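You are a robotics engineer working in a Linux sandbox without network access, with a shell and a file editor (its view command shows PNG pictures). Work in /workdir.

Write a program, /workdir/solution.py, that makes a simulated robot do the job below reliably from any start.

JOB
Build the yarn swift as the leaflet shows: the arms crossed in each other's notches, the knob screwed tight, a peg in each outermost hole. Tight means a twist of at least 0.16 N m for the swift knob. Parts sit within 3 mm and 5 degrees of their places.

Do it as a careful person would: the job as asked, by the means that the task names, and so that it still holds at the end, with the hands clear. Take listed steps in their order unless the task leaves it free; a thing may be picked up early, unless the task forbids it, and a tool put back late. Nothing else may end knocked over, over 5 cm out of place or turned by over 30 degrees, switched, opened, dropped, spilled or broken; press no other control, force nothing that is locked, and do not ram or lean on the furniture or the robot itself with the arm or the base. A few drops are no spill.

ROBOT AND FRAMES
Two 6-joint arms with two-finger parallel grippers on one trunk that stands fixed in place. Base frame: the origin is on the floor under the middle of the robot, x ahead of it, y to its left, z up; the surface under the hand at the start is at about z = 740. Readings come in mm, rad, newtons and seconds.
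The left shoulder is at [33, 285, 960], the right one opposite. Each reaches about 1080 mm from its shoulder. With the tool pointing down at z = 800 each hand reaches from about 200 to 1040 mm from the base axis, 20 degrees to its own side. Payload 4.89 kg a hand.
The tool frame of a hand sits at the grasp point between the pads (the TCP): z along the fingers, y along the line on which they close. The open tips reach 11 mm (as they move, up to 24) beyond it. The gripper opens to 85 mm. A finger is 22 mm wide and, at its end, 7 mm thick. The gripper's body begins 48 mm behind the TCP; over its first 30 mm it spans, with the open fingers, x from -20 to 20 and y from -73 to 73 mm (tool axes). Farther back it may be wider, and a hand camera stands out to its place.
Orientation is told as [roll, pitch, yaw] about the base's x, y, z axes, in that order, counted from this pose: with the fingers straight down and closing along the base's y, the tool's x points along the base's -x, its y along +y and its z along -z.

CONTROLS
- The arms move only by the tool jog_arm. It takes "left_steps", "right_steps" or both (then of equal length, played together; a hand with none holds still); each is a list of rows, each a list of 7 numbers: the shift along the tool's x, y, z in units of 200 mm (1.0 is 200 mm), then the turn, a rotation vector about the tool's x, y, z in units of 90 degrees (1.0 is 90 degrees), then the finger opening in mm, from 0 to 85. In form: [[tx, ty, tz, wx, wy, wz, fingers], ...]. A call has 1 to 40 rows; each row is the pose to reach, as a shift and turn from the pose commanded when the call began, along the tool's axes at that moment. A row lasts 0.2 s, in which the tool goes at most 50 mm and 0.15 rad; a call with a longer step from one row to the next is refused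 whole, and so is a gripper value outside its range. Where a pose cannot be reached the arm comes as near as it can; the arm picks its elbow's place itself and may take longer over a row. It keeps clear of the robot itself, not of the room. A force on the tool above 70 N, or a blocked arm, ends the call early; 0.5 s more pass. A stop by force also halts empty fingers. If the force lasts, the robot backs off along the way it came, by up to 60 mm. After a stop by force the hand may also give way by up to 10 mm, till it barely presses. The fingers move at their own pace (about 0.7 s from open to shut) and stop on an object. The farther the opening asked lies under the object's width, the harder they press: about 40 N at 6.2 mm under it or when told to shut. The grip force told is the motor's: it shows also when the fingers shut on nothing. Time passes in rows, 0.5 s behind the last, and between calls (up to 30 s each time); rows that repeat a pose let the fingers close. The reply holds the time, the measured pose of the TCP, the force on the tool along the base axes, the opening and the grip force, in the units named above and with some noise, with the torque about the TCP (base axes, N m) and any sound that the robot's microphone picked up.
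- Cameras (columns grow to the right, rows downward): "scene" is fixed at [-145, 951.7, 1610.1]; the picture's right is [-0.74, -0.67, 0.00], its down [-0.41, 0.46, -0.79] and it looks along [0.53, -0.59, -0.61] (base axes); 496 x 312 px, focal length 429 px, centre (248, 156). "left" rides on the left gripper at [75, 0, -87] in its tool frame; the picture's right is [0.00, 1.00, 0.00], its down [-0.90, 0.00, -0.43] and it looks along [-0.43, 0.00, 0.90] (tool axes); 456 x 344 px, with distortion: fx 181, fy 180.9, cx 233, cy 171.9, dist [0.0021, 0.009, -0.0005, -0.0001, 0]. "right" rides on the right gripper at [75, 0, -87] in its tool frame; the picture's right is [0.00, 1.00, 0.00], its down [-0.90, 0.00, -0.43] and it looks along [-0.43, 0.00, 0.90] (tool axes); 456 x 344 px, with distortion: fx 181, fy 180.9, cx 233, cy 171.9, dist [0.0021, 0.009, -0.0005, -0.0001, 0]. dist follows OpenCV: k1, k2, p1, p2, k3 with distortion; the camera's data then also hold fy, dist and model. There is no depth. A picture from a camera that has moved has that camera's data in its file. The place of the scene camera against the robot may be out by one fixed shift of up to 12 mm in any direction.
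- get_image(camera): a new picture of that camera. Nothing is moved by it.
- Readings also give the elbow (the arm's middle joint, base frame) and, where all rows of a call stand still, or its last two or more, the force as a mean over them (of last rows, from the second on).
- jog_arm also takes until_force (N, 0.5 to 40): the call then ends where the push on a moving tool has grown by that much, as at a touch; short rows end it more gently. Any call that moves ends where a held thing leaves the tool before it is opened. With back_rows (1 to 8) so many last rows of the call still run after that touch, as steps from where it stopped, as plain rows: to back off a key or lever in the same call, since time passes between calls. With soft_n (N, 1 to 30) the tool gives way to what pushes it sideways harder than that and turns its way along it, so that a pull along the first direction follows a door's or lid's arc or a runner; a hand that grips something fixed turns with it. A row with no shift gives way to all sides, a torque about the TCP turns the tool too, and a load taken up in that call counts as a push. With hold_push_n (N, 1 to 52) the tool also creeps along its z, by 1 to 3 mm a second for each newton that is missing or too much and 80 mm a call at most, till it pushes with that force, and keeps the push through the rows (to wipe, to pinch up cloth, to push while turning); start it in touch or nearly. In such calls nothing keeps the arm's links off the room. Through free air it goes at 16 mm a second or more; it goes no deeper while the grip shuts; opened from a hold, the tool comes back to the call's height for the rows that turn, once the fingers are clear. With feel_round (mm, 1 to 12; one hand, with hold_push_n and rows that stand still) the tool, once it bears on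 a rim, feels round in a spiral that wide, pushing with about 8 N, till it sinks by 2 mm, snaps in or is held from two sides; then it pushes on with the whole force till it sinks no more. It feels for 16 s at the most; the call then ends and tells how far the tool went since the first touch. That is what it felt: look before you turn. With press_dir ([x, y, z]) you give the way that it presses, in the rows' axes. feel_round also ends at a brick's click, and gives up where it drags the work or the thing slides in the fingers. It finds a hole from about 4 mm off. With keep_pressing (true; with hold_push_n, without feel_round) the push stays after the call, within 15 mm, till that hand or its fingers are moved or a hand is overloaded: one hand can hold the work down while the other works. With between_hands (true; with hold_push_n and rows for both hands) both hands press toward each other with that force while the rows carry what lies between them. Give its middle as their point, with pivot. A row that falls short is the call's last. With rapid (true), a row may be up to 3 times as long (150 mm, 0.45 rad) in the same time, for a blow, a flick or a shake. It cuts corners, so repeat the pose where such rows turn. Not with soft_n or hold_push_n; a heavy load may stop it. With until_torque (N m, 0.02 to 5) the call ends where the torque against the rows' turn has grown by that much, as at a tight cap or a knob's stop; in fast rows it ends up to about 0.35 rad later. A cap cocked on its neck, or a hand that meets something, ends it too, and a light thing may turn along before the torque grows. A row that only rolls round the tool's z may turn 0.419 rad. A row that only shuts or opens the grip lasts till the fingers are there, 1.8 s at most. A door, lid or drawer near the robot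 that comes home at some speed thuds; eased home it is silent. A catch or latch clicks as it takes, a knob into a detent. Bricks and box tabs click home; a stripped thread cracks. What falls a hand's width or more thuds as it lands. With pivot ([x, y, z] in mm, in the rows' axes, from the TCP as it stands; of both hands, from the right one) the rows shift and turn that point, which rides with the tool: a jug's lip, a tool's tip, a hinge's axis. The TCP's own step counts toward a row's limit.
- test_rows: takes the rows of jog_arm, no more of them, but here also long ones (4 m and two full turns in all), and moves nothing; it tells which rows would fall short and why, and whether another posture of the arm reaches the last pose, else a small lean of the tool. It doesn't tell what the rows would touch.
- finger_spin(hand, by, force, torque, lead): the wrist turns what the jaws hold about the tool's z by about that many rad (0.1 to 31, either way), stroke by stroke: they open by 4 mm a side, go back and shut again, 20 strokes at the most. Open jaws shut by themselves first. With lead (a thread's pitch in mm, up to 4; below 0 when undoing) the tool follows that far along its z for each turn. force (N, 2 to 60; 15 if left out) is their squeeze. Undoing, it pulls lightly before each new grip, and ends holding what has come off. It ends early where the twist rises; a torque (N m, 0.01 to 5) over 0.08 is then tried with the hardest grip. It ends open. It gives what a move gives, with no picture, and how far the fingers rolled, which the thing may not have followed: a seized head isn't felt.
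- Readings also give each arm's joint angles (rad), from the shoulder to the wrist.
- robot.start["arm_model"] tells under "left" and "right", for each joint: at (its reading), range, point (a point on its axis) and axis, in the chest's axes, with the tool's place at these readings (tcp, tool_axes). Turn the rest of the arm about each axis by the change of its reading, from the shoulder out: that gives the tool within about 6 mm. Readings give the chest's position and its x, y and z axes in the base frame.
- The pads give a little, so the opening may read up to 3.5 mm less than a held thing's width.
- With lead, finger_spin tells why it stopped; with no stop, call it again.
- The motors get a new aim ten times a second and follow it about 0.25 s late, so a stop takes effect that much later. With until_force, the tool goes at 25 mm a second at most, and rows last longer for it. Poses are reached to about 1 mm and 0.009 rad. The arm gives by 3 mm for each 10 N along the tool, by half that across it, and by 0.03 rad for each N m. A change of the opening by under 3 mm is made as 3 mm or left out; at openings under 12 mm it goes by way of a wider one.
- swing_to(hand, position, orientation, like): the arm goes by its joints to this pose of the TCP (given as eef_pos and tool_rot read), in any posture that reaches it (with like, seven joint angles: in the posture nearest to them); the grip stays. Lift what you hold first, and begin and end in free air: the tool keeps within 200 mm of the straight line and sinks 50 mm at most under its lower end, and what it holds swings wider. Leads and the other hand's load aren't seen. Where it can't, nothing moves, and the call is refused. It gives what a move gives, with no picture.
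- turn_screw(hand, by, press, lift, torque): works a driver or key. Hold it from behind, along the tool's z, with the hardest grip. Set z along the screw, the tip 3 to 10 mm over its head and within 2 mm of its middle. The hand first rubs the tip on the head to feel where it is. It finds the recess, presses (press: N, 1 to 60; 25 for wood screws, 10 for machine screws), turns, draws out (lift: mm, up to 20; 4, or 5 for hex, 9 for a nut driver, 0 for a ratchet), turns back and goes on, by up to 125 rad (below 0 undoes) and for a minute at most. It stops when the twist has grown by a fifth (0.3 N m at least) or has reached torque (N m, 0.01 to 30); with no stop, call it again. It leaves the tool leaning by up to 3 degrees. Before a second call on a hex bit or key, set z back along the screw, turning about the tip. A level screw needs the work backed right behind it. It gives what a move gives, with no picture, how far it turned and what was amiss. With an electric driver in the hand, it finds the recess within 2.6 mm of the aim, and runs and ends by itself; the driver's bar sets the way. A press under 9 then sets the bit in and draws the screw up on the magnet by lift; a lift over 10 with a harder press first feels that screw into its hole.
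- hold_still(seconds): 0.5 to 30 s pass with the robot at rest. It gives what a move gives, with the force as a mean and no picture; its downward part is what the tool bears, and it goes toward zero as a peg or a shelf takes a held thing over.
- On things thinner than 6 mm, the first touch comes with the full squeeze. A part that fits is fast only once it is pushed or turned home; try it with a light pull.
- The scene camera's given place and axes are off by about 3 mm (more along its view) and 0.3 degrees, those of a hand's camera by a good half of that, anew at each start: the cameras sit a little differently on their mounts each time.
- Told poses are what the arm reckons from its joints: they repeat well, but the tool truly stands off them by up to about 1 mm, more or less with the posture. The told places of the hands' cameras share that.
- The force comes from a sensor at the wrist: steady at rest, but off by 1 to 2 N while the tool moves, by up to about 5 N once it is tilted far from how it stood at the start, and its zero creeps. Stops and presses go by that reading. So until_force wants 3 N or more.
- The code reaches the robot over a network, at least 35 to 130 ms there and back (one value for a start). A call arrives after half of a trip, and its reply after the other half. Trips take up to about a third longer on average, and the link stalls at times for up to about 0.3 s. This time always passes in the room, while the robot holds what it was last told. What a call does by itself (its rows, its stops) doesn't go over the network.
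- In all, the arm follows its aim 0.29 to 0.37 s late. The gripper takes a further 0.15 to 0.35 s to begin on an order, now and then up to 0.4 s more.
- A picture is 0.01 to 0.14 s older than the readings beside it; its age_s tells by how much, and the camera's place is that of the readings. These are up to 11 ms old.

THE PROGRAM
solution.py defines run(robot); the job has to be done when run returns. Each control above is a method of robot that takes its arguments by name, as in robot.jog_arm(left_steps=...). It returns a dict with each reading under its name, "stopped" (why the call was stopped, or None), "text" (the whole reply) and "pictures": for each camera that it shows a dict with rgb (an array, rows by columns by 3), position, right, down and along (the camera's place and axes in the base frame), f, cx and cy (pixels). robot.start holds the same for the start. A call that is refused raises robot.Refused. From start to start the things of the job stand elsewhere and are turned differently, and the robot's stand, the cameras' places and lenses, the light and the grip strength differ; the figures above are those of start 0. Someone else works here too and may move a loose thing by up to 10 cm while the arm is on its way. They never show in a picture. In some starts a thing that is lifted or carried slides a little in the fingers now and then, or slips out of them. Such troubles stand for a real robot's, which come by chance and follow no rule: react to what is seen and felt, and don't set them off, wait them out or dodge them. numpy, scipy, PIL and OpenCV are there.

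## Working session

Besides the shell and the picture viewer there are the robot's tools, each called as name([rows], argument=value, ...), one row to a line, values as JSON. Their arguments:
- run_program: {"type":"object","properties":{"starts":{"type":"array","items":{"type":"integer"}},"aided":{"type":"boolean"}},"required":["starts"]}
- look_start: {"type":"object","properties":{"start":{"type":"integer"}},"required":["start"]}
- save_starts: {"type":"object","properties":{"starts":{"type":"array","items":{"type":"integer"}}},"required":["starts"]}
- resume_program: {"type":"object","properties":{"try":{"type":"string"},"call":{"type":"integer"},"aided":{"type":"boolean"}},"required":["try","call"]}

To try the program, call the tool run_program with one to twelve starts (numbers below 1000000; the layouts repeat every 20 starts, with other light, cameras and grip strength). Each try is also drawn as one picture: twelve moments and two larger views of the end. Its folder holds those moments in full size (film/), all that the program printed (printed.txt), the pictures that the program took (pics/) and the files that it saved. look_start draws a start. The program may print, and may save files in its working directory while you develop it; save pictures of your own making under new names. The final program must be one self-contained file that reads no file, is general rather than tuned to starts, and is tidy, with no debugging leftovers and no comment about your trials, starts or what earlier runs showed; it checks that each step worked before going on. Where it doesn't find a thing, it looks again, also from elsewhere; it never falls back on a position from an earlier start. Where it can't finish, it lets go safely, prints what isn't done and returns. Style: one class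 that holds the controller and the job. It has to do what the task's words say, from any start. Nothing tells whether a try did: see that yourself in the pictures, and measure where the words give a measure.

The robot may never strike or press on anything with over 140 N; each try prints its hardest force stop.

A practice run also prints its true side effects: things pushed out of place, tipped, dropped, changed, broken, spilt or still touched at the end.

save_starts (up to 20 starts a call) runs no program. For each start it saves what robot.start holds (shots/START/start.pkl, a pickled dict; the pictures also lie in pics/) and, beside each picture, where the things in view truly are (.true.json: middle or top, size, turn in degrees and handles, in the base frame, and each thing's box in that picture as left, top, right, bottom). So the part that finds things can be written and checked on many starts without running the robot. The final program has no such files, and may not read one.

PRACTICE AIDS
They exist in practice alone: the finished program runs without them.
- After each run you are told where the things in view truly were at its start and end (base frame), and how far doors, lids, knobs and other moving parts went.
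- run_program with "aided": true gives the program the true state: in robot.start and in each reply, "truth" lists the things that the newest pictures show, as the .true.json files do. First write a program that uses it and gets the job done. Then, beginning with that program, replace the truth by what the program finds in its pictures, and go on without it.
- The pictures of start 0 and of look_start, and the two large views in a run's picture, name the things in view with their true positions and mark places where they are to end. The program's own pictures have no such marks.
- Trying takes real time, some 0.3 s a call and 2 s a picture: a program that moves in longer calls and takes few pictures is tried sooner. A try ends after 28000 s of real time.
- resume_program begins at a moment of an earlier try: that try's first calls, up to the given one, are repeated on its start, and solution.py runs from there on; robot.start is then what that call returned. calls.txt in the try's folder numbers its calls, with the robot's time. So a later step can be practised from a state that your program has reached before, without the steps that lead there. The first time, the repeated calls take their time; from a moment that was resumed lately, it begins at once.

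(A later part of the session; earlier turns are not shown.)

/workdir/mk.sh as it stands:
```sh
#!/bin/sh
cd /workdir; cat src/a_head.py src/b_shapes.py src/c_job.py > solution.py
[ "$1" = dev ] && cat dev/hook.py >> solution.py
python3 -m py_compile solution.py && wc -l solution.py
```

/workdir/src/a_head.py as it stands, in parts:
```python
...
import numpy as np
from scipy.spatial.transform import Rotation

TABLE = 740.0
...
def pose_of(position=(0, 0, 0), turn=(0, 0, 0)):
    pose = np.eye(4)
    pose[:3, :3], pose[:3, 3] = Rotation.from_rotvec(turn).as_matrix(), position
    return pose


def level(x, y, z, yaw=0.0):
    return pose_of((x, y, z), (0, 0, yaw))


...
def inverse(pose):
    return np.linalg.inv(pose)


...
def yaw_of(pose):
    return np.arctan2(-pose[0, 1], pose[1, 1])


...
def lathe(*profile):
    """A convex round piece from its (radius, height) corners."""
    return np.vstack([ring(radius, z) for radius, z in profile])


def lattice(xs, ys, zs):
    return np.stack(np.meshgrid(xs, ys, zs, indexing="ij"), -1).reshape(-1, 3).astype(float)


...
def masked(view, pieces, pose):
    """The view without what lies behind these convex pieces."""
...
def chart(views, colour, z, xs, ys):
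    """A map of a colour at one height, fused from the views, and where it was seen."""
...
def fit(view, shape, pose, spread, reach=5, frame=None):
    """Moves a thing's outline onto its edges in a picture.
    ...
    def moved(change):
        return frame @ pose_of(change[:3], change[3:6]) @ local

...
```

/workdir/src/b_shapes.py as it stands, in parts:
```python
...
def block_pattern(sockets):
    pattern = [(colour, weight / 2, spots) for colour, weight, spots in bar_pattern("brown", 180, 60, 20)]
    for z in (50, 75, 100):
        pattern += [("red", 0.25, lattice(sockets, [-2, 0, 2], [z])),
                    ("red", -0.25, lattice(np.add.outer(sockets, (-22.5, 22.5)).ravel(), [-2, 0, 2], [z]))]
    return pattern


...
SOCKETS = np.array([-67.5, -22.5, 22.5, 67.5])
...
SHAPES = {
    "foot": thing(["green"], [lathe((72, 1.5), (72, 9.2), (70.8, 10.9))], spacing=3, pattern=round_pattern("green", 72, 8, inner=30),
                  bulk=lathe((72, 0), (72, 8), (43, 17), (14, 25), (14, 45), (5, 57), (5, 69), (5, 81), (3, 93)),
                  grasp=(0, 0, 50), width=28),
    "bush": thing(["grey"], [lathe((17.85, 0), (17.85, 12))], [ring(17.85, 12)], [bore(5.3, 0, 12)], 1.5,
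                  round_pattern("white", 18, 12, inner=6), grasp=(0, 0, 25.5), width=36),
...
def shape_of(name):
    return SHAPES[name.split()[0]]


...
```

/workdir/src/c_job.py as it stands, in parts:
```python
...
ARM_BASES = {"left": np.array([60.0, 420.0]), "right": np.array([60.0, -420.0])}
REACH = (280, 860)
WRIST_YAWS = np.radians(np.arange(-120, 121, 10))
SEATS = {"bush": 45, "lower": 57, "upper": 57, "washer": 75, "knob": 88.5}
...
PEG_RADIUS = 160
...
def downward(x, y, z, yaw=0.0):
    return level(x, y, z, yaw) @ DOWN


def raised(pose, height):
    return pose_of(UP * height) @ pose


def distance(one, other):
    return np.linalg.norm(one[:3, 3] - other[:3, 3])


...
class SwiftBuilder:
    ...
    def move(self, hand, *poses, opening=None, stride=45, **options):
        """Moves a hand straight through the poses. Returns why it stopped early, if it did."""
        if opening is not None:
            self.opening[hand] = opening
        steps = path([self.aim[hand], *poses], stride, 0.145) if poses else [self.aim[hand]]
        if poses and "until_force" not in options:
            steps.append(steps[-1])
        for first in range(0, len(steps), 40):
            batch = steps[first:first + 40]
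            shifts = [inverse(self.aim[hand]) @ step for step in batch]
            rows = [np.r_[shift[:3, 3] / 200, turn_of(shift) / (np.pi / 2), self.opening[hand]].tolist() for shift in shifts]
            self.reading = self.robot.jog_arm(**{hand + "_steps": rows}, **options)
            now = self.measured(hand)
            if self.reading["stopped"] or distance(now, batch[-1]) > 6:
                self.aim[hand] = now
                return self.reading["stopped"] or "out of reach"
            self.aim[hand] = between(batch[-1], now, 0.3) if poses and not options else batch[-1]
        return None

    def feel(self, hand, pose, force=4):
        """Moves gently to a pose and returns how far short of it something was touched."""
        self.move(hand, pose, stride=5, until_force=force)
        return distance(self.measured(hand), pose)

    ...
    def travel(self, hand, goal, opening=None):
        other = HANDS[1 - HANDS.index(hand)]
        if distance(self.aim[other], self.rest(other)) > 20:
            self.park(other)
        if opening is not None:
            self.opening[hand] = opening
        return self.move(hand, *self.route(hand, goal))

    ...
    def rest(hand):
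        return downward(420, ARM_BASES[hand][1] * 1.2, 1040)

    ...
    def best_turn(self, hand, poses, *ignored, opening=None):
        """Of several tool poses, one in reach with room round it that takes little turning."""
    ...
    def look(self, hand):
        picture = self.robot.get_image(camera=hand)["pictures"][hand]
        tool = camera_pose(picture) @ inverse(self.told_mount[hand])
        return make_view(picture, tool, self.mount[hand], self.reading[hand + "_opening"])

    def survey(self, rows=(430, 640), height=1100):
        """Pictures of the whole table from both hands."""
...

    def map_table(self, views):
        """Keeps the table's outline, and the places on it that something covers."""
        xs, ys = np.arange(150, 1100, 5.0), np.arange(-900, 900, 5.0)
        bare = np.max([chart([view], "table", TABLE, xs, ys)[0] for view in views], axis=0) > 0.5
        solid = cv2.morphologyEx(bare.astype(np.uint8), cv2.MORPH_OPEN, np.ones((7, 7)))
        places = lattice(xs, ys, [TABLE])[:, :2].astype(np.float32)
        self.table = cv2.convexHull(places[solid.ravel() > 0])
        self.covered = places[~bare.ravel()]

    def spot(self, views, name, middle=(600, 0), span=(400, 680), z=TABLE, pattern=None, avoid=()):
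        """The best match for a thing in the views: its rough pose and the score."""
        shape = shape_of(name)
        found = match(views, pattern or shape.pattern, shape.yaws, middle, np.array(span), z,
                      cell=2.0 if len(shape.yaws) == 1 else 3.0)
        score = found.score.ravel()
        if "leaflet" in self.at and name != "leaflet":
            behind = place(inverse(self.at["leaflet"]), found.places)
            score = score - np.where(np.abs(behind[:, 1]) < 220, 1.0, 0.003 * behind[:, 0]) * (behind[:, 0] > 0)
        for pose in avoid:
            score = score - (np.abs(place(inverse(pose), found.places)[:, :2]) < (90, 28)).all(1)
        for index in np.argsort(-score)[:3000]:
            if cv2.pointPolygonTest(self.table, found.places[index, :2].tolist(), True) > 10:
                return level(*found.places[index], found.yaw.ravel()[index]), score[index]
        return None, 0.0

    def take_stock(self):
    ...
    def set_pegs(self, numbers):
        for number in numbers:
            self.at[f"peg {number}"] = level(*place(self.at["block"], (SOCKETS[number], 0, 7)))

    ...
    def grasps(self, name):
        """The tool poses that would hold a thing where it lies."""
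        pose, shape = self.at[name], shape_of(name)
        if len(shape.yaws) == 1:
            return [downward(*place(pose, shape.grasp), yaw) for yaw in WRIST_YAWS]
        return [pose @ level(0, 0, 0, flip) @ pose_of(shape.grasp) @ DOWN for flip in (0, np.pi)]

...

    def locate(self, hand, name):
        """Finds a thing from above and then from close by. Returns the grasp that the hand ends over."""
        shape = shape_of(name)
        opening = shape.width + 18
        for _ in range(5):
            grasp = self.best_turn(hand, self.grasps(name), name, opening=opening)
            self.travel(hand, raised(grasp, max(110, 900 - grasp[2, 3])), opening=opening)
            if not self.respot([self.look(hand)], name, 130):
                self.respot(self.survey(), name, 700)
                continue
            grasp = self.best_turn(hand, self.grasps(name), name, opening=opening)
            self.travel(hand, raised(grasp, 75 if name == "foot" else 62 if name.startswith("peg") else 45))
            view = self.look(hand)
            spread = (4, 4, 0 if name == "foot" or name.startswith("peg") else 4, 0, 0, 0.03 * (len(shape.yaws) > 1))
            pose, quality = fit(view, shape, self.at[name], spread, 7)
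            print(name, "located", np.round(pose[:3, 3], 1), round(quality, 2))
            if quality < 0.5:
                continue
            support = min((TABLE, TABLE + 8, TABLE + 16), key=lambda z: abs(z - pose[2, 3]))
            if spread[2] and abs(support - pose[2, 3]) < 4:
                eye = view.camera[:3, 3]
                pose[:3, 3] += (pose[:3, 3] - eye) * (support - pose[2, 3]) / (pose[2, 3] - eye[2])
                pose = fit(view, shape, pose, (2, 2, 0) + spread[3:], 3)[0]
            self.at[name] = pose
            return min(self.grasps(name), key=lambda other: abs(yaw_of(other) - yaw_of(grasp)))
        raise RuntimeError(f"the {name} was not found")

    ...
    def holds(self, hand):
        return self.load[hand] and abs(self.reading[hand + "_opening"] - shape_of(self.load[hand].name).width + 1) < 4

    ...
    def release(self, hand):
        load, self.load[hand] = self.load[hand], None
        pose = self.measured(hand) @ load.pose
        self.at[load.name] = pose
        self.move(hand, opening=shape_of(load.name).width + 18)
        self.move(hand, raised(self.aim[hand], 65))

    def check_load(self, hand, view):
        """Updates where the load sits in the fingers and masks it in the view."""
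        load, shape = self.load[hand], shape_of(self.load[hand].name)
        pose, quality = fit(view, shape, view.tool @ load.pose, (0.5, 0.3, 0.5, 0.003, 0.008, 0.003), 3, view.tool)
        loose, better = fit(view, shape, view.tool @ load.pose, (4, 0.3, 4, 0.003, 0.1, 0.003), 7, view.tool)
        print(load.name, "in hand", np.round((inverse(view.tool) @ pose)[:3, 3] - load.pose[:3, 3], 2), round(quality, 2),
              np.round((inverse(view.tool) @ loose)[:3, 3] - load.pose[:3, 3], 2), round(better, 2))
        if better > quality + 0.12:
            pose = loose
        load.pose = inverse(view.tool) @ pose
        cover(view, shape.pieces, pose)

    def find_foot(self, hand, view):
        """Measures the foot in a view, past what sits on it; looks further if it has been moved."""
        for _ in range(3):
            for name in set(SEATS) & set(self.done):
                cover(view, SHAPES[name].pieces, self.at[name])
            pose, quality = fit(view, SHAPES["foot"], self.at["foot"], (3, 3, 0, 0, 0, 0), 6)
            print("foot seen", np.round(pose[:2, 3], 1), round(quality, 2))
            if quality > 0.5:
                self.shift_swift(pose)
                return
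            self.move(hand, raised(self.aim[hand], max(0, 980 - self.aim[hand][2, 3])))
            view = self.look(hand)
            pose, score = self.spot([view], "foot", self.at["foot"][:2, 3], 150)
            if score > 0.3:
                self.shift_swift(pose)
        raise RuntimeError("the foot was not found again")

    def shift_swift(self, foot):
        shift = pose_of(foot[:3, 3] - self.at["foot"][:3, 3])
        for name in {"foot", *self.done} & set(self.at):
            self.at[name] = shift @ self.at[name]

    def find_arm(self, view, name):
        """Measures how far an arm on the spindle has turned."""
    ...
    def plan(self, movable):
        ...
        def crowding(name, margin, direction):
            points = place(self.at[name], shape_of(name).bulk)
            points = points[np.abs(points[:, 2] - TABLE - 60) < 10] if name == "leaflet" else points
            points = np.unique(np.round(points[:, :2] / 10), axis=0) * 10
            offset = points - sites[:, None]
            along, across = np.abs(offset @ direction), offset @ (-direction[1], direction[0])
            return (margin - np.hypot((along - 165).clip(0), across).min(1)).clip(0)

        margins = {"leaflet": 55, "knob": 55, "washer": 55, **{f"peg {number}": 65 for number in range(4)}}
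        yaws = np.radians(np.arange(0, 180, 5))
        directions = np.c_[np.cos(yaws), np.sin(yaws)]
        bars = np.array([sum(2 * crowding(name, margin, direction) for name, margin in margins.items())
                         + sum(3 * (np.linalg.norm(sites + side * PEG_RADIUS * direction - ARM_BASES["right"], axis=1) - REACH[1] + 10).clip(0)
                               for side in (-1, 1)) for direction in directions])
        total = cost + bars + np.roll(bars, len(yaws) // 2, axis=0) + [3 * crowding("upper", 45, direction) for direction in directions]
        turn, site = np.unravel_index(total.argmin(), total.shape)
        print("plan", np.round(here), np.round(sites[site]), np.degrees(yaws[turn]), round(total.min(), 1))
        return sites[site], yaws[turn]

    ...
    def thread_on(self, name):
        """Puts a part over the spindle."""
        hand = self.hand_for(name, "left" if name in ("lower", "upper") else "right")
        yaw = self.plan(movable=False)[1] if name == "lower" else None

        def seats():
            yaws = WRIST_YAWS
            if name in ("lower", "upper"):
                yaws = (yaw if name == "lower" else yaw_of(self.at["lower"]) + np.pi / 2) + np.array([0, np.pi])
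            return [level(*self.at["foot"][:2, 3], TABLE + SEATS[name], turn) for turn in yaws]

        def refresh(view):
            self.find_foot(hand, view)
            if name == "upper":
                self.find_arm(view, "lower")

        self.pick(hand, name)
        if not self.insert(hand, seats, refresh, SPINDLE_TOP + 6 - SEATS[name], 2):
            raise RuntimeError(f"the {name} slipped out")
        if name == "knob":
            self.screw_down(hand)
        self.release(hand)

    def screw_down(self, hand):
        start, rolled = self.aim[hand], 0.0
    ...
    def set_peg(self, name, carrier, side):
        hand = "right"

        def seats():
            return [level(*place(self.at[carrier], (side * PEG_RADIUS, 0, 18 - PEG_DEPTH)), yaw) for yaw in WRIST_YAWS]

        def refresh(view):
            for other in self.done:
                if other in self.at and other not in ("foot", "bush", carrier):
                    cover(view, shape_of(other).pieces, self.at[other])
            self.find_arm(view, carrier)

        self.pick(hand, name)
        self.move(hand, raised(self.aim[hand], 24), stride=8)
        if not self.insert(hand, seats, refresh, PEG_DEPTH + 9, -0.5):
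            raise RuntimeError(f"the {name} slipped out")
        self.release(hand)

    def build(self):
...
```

View /workdir/start0/pics/000_scene.png

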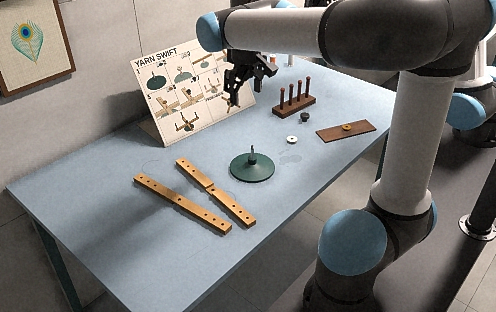

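```bash
cd /workdir && cp src/c_job.py dev/c_job_v1.py && python3 - <<'EOF'
import re
s=open('src/c_job.py').read()
def sub(a,b,cnt=1):
    global s
    assert s.count(a)>=1,a
    s=s.replace(a,b) if cnt==0 else s.replace(a,b,cnt)
def method(name,new):
    global s
    m=re.search(r'(    @staticmethod\n)?    def '+name+r'\(.*?(?=\n    def |\n    @static|\n    # ----|\n\ndef run)',s,re.S)
    assert m,name
    s=s[:m.start()]+new.strip('\n')+'\n'+s[m.end():]
sub('REACH = (280, 860)','REACH = (235, 860)')
sub('''        if poses and "until_force" not in options:
''','''        if poses:
''')
sub('downward(420, ARM_BASES[hand][1] * 1.2, 1040)','downward(330, ARM_BASES[hand][1] * 1.45, 1040)')
method('map_table','''
    def map_table(self, views):
        """Keeps the table's edges, and the places on it that something covers."""
        xs, ys = np.arange(150, 1100, 5.0), np.arange(-900, 900, 5.0)
        bare = np.max([chart([view], "table", TABLE, xs, ys)[0] for view in views], axis=0) > 0.5
        solid = cv2.morphologyEx(bare.astype(np.uint8), cv2.MORPH_OPEN, np.ones((7, 7)))
        places = lattice(xs, ys, [TABLE])[:, :2]
        self.table = ConvexHull(places[solid.ravel() > 0]).equations
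        self.covered = places[~bare.ravel()]

    def inset(self, points):
        """How far inside the table's edges the points lie."""
        return -(points[..., :2] @ self.table[:, :2].T + self.table[:, 2]).max(-1)
''')
sub('''        for index in np.argsort(-score)[:3000]:
            if cv2.pointPolygonTest(self.table, found.places[index, :2].tolist(), True) > 10:
                return level(*found.places[index], found.yaw.ravel()[index]), score[index]
        return None, 0.0
''','''        score = score - (self.inset(found.places) < 10)
        best = score.argmax()
        return level(*found.places[best], found.yaw.ravel()[best]), score[best]
''')
method('respot','''
    def in_block(self):
        return [number for number in range(4) if f"peg {number}" in self.at and f"peg {number}" not in self.done]

    def without(self, view, names):
        for name in set(names) & set(self.at):
            view = masked(view, shape_of(name).pieces, self.at[name])
        return view

    def respot(self, views, name, span):
        """Looks for a thing round where it was, and notes where it is. Returns whether it was seen."""
        sought = "block" if name.startswith("peg") else name
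        if sought == "block" and self.measure(views[-1], name) > 0.6:
            return True
        old = self.at[sought]
        rival = {"lower": "upper", "upper": "lower"}.get(name)
        pose, score = self.spot(views, sought, old[:2, 3], span, old[2, 3], avoid=[self.at[rival]] if rival in self.at else [],
                                pattern=block_pattern(SOCKETS[self.in_block()]) if sought == "block" else None)
        print(name, "respot", np.round(pose[:3, 3] - old[:3, 3]), round(score, 2))
        if score < 0.45:
            return False
        self.at[sought] = pose @ level(0, 0, 0, np.pi * round((yaw_of(old) - yaw_of(pose)) / np.pi))
        if sought == "block":
            self.set_pegs(self.in_block())
        return True

    def measure(self, view, name):
        """Fits a thing on the table to a view and keeps the pose if it agrees. Returns the agreement."""
        if name.startswith("peg"):
            view = self.without(view, [f"peg {number}" for number in self.in_block()])
            quality = self.measure(view, "block")
            self.set_pegs(self.in_block())
            return quality
        shape = SHAPES[name]
        spread = (4, 4, 4 * (name not in ("foot", "block")), 0, 0, 0.04 * (len(shape.yaws) > 1))
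        pose, quality = fit(view, shape, self.at[name], spread, 7)
        support = min((TABLE, TABLE + 8, TABLE + 16), key=lambda z: abs(z - pose[2, 3]))
        print(name, "measured", np.round(pose[:3, 3], 1), round(quality, 2))
        if spread[2] and abs(support - pose[2, 3]) < 4:
            eye = view.camera[:3, 3]
            pose[:3, 3] += (pose[:3, 3] - eye) * (support - pose[2, 3]) / (pose[2, 3] - eye[2])
            pose = fit(view, shape, pose, (2, 2, 0) + spread[3:], 3)[0]
        if quality > 0.5:
            self.at[name] = pose
        return quality
''')
method('locate','''
    def locate(self, hand, name):
        """Finds a thing from above and then from close by. Returns the grasp that the hand ends over."""
        opening = shape_of(name).width + 18
        for _ in range(5):
            grasp = self.best_turn(hand, self.grasps(name), name, opening=opening)
            self.travel(hand, raised(grasp, max(110, 900 - grasp[2, 3])), opening=opening)
            if not self.respot([self.look(hand)], name, 130):
                self.respot(self.survey(), name, 700)
                continue
            grasp = self.best_turn(hand, self.grasps(name), name, opening=opening)
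            self.travel(hand, raised(grasp, 75 if name == "foot" else 62 if name.startswith("peg") else 45))
            if self.measure(self.look(hand), name) > 0.5:
                return min(self.grasps(name), key=lambda other: abs(yaw_of(other) - yaw_of(grasp)))
        raise RuntimeError(f"the {name} was not found")
''')
method('check_load','''
    def check_load(self, hand, view):
        """Updates where the load sits in the fingers. Returns the view without it."""
        load, shape = self.load[hand], shape_of(self.load[hand].name)
        pose, quality = fit(view, shape, view.tool @ load.pose, (0.6, 1, 3, 0.003, 0.015, 0.003), 3, view.tool)
        slid = [fit(view, shape, view.tool @ pose_of((x, 0, z)) @ load.pose, (4, 1, 4, 0.003, 0.1, 0.003), 3, view.tool)
                for x, z in ((0, 0), (-3, 0), (3, 0), (0, 5))]
        loose, better = max(slid, key=lambda found: found[1])
        print(load.name, "in hand", np.round((inverse(view.tool) @ pose)[:3, 3] - load.pose[:3, 3], 2), round(quality, 2),
              np.round((inverse(view.tool) @ loose)[:3, 3] - load.pose[:3, 3], 2), round(better, 2))
        if better > quality + 0.12:
            pose = loose
        load.pose = inverse(view.tool) @ pose
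        return masked(view, shape.pieces, pose)
''')
method('find_foot','''
    def find_foot(self, hand, view):
        """Measures the foot in a view, past what sits on it; looks further if it has been moved."""
        for _ in range(3):
            pose, quality = fit(self.without(view, set(SEATS) & set(self.done)), SHAPES["foot"], self.at["foot"], (3, 3, 0, 0, 0, 0), 6)
            print("foot seen", np.round(pose[:2, 3], 1), round(quality, 2))
            if quality > 0.5:
                self.shift_swift(pose)
                return
            self.move(hand, raised(self.aim[hand], max(0, 980 - self.aim[hand][2, 3])))
            view = self.look(hand)
            pose, score = self.spot([view], "foot", self.at["foot"][:2, 3], 150)
            if score > 0.3:
                self.shift_swift(pose)
        raise RuntimeError("the foot was not found again")
''')
method('insert','''
    def insert(self, hand, seats, refresh, height, overshoot, force):
        """Lowers the load onto one of its seats from a height, aiming anew by `refresh` for each try."""
        for _ in range(6):
            load = self.load[hand]
            goal = self.best_turn(hand, [seat @ inverse(load.pose) for seat in seats()], "foot", *self.done)
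            self.travel(hand, raised(goal, height))
            if not self.holds(hand):
                return False
            refresh(self.check_load(hand, self.look(hand)))
            goal = min((seat @ inverse(load.pose) for seat in seats()), key=lambda pose: abs(yaw_of(pose) - yaw_of(goal)))
            print("correction", np.round(raised(goal, height)[:3, 3] - self.aim[hand][:3, 3], 1))
            if distance(raised(goal, height), self.aim[hand]) > 5:
                continue
            self.move(hand, raised(goal, height))
            short = self.feel(hand, raised(goal, -overshoot), force)
            print("short", round(short - overshoot, 1), self.reading[hand + "_ft_force"], bool(self.reading["stopped"]))
            if short < overshoot + 1.5:
                return True
            self.move(hand, raised(self.aim[hand], height + overshoot - short), stride=10)
        raise RuntimeError(f"the {self.load[hand].name} would not go into its place")

    def confirm(self, hand, name):
        """Checks in a picture that a part that has been let go sits where it should."""
        view = self.look(hand)
        if name == "lower":
            view = masked(view, [lathe((5, 57), (5, 93))], self.at["foot"])
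        pose, quality = fit(view, shape_of(name), self.at[name], (1.5, 1.5, 3, 0.02, 0.02, 0.02), 4)
        print(name, "confirm", np.round(pose[:3, 3] - self.at["foot"][:3, 3], 1), np.round(pose[:3, 3] - self.at[name][:3, 3], 1), np.round(np.degrees(np.arccos(pose[2, 2])), 1), round(quality, 2))
''')
# plan
sub('''            return (margin - np.hypot((along - 165).clip(0), across).min(1)).clip(0)
''','''            room = np.hypot((along - 165).clip(0), across).min(1)
            return (margin - room).clip(0) + 0.02 * (2 * margin - room).clip(0)

        def exposure(ends):
            return 3 * (np.linalg.norm(ends - ARM_BASES["right"], axis=1) - REACH[1] + 10).clip(0) + 0.4 * (50 - self.inset(ends)).clip(0)
''')
sub('''                         + sum(3 * (np.linalg.norm(sites + side * PEG_RADIUS * direction - ARM_BASES["right"], axis=1) - REACH[1] + 10).clip(0)
                               for side in (-1, 1)) for direction in directions])''','''                         + sum(exposure(sites + side * PEG_RADIUS * direction) for side in (-1, 1)) for direction in directions])''')
sub('''SPINDLE_TOP + 6 - SEATS[name], 2):''','''SPINDLE_TOP + 6 - SEATS[name], 2, 6 if name == "knob" else 10):''')
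sub('''            self.screw_down(hand)
        self.release(hand)
''','''            self.screw_down(hand)
        self.release(hand)
        self.confirm(hand, name)
''')
sub('''            for other in self.done:
                if other in self.at and other not in ("foot", "bush", carrier):
                    cover(view, shape_of(other).pieces, self.at[other])
            self.find_arm(view, carrier)
''','''            self.find_arm(self.without(view, set(self.done) - {"foot", "bush", carrier}), carrier)
''')
sub('''PEG_DEPTH + 9, -0.5):
            raise RuntimeError(f"the {name} slipped out")
        self.release(hand)
''','''PEG_DEPTH + 9, 0.5, 4):
            raise RuntimeError(f"the {name} slipped out")
        self.release(hand)
        self.confirm(hand, name)
''')
open('src/c_job.py','w').write(s)
h=open('src/a_head.py').read()
h=h.replace("from scipy.spatial.transform import Rotation","from scipy.spatial import ConvexHull\nfrom scipy.spatial.transform import Rotation")
open('src/a_head.py','w').write(h)
EOF
./mk.sh dev; cat dev/t_plan.py
```

```text
982 solution.py
import sys; exec(open('/workdir/dev/tv.py').read()); exec(open('/workdir/src/c_job.py').read())
import time
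ims=[]
for st in map(int,sys.argv[1:]):
    vs=[loadv(f) for f in sorted(glob.glob(f'/workdir/dev/sv/{st}/*.pkl'))]
    b=SwiftBuilder.__new__(SwiftBuilder); b.survey=lambda *a:vs; b.done=[]; b.at={}
    t0=time.time(); b.take_stock(); t1=time.time()
    tr={}
    for v in vs:
        for t in v.truth or []: tr[t['name']+(str(t['tilt']) if 'arm' in t['name'] else '')]=t['centre'][:2]
    nm={'foot':'swift foot','bush':'bearing bush','washer':'brass washer','knob':'swift knob','lower':'swift arm0','upper':'swift arm180','block':'yarn peg block'}
    print(st,{k:round(np.linalg.norm(b.at[k][:2,3]-tr[n])) for k,n in nm.items() if n in tr and np.linalg.norm(b.at[k][:2,3]-tr[n])>8},[round(max(notch_depth(v,b.at[n]) for v in vs),2) for n in('lower','upper')],end=' ')
    site,yaw=b.plan(True)
    xs,ys=np.arange(200,950,3.),np.arange(-650,650,3.)
    P=lattice(xs,ys,[745]).reshape(len(xs),len(ys),3); tot=0; W=1e-6
    for v in vs:
        px=project(v,P); w=sample(v.clear,px)*(300/np.linalg.norm(P-v.camera[:3,3],axis=-1))**4; tot=tot+w[...,None]*sample(v.rgb,px); W=W+w
    im=(tot/W[...,None]).astype(np.uint8)
    uv=lambda p:(int((p[1]+650)/3),int((p[0]-200)/3))
    for k,p in b.at.items():
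        if not k.startswith('peg'): cv2.putText(im,k[:2],uv(p[:2,3]),0,.35,(255,255,255))
    cv2.line(im,uv(place(b.at['leaflet'],(0,-210,0))),uv(place(b.at['leaflet'],(0,210,0))),(0,0,255))
    cv2.circle(im,uv(site),24,(255,0,0))
    for a,c in((yaw,(255,0,0)),(yaw+np.pi/2,(255,255,0))):
        d=180*np.array([np.cos(a),np.sin(a)]); cv2.line(im,uv(site-d),uv(site+d),c,2)
    cv2.putText(im,str(st),(3,14),0,.5,(255,0,0)); ims.append(im)
print(t1-t0,time.time()-t1)
sheet(ims,4)
```

```bash
cd /workdir && python3 dev/t_plan.py $(seq 0 19)
```

```text
0 {} [np.float32(0.14), np.float32(0.01)] plan [540. 150.] [540. 120.] 0.0 29.5
1 {'upper': 8} [np.float32(0.18), np.float32(0.01)] plan [562. 130.] [542. 110.] 85.0 38.8
2 {} [np.float32(0.12), np.float32(0.05)] plan [686. -20.] [656. -30.] 70.0 29.8
3 {} [np.float32(0.12), np.float32(0.01)] plan [620. 180.] [510. 150.] 5.0 75.5
4 {} [np.float32(0.25), np.float32(0.01)] plan [640. 232.] [580.  82.] 85.0 51.6
5 {} [np.float32(0.14), np.float32(0.01)] plan [576.  28.] [576.  28.] 29.999999999999996 16.5
6 {} [np.float32(0.26), np.float32(0.01)] plan [450.  66.] [450.  66.] 85.0 1.5
7 {} [np.float32(0.21), np.float32(0.01)] plan [636.  46.] [596.  46.] 75.0 34.3
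8 {} [np.float32(0.31), np.float32(0.0)] plan [448. 168.] [448. 168.] 29.999999999999996 8.0
9 {} [np.float32(0.24), np.float32(0.01)] plan [648.   8.] [608.  -2.] 25.0 39.5
10 {} [np.float32(0.19), np.float32(0.01)] plan [748. 138.] [588.  78.] 0.0 58.3
11 {} [np.float32(0.21), np.float32(0.02)] plan [634.  62.] [604.  52.] 175.0 31.7
12 {} [np.float32(0.15), np.float32(0.01)] plan [754.  48.] [574. -92.] 25.0 80.0
13 {} [np.float32(0.34), np.float32(0.01)] plan [488.  -6.] [488.  -6.] 40.0 0.0
14 {} [np.float32(0.13), np.float32(0.01)] plan [376.  68.] [376.  68.] 59.99999999999999 19.2
15 {} [np.float32(0.35), np.float32(0.01)] plan [490. -94.] [490. -94.] 35.0 3.8
16 {} [np.float32(0.12), np.float32(0.01)] plan [420. 166.] [420. 166.] 14.999999999999998 43.8
17 {} [np.float32(0.25), np.float32(0.01)] plan [586. 118.] [546. 118.] 5.0 34.0
18 {} [np.float32(0.22), np.float32(0.01)] plan [ 658. -112.] [ 658. -112.] 55.0 6.4
19 {} [np.float32(0.16), np.float32(0.02)] plan [586. -48.] [586. -48.] 10.0 0.0
7.265437126159668 2.7322776317596436
```

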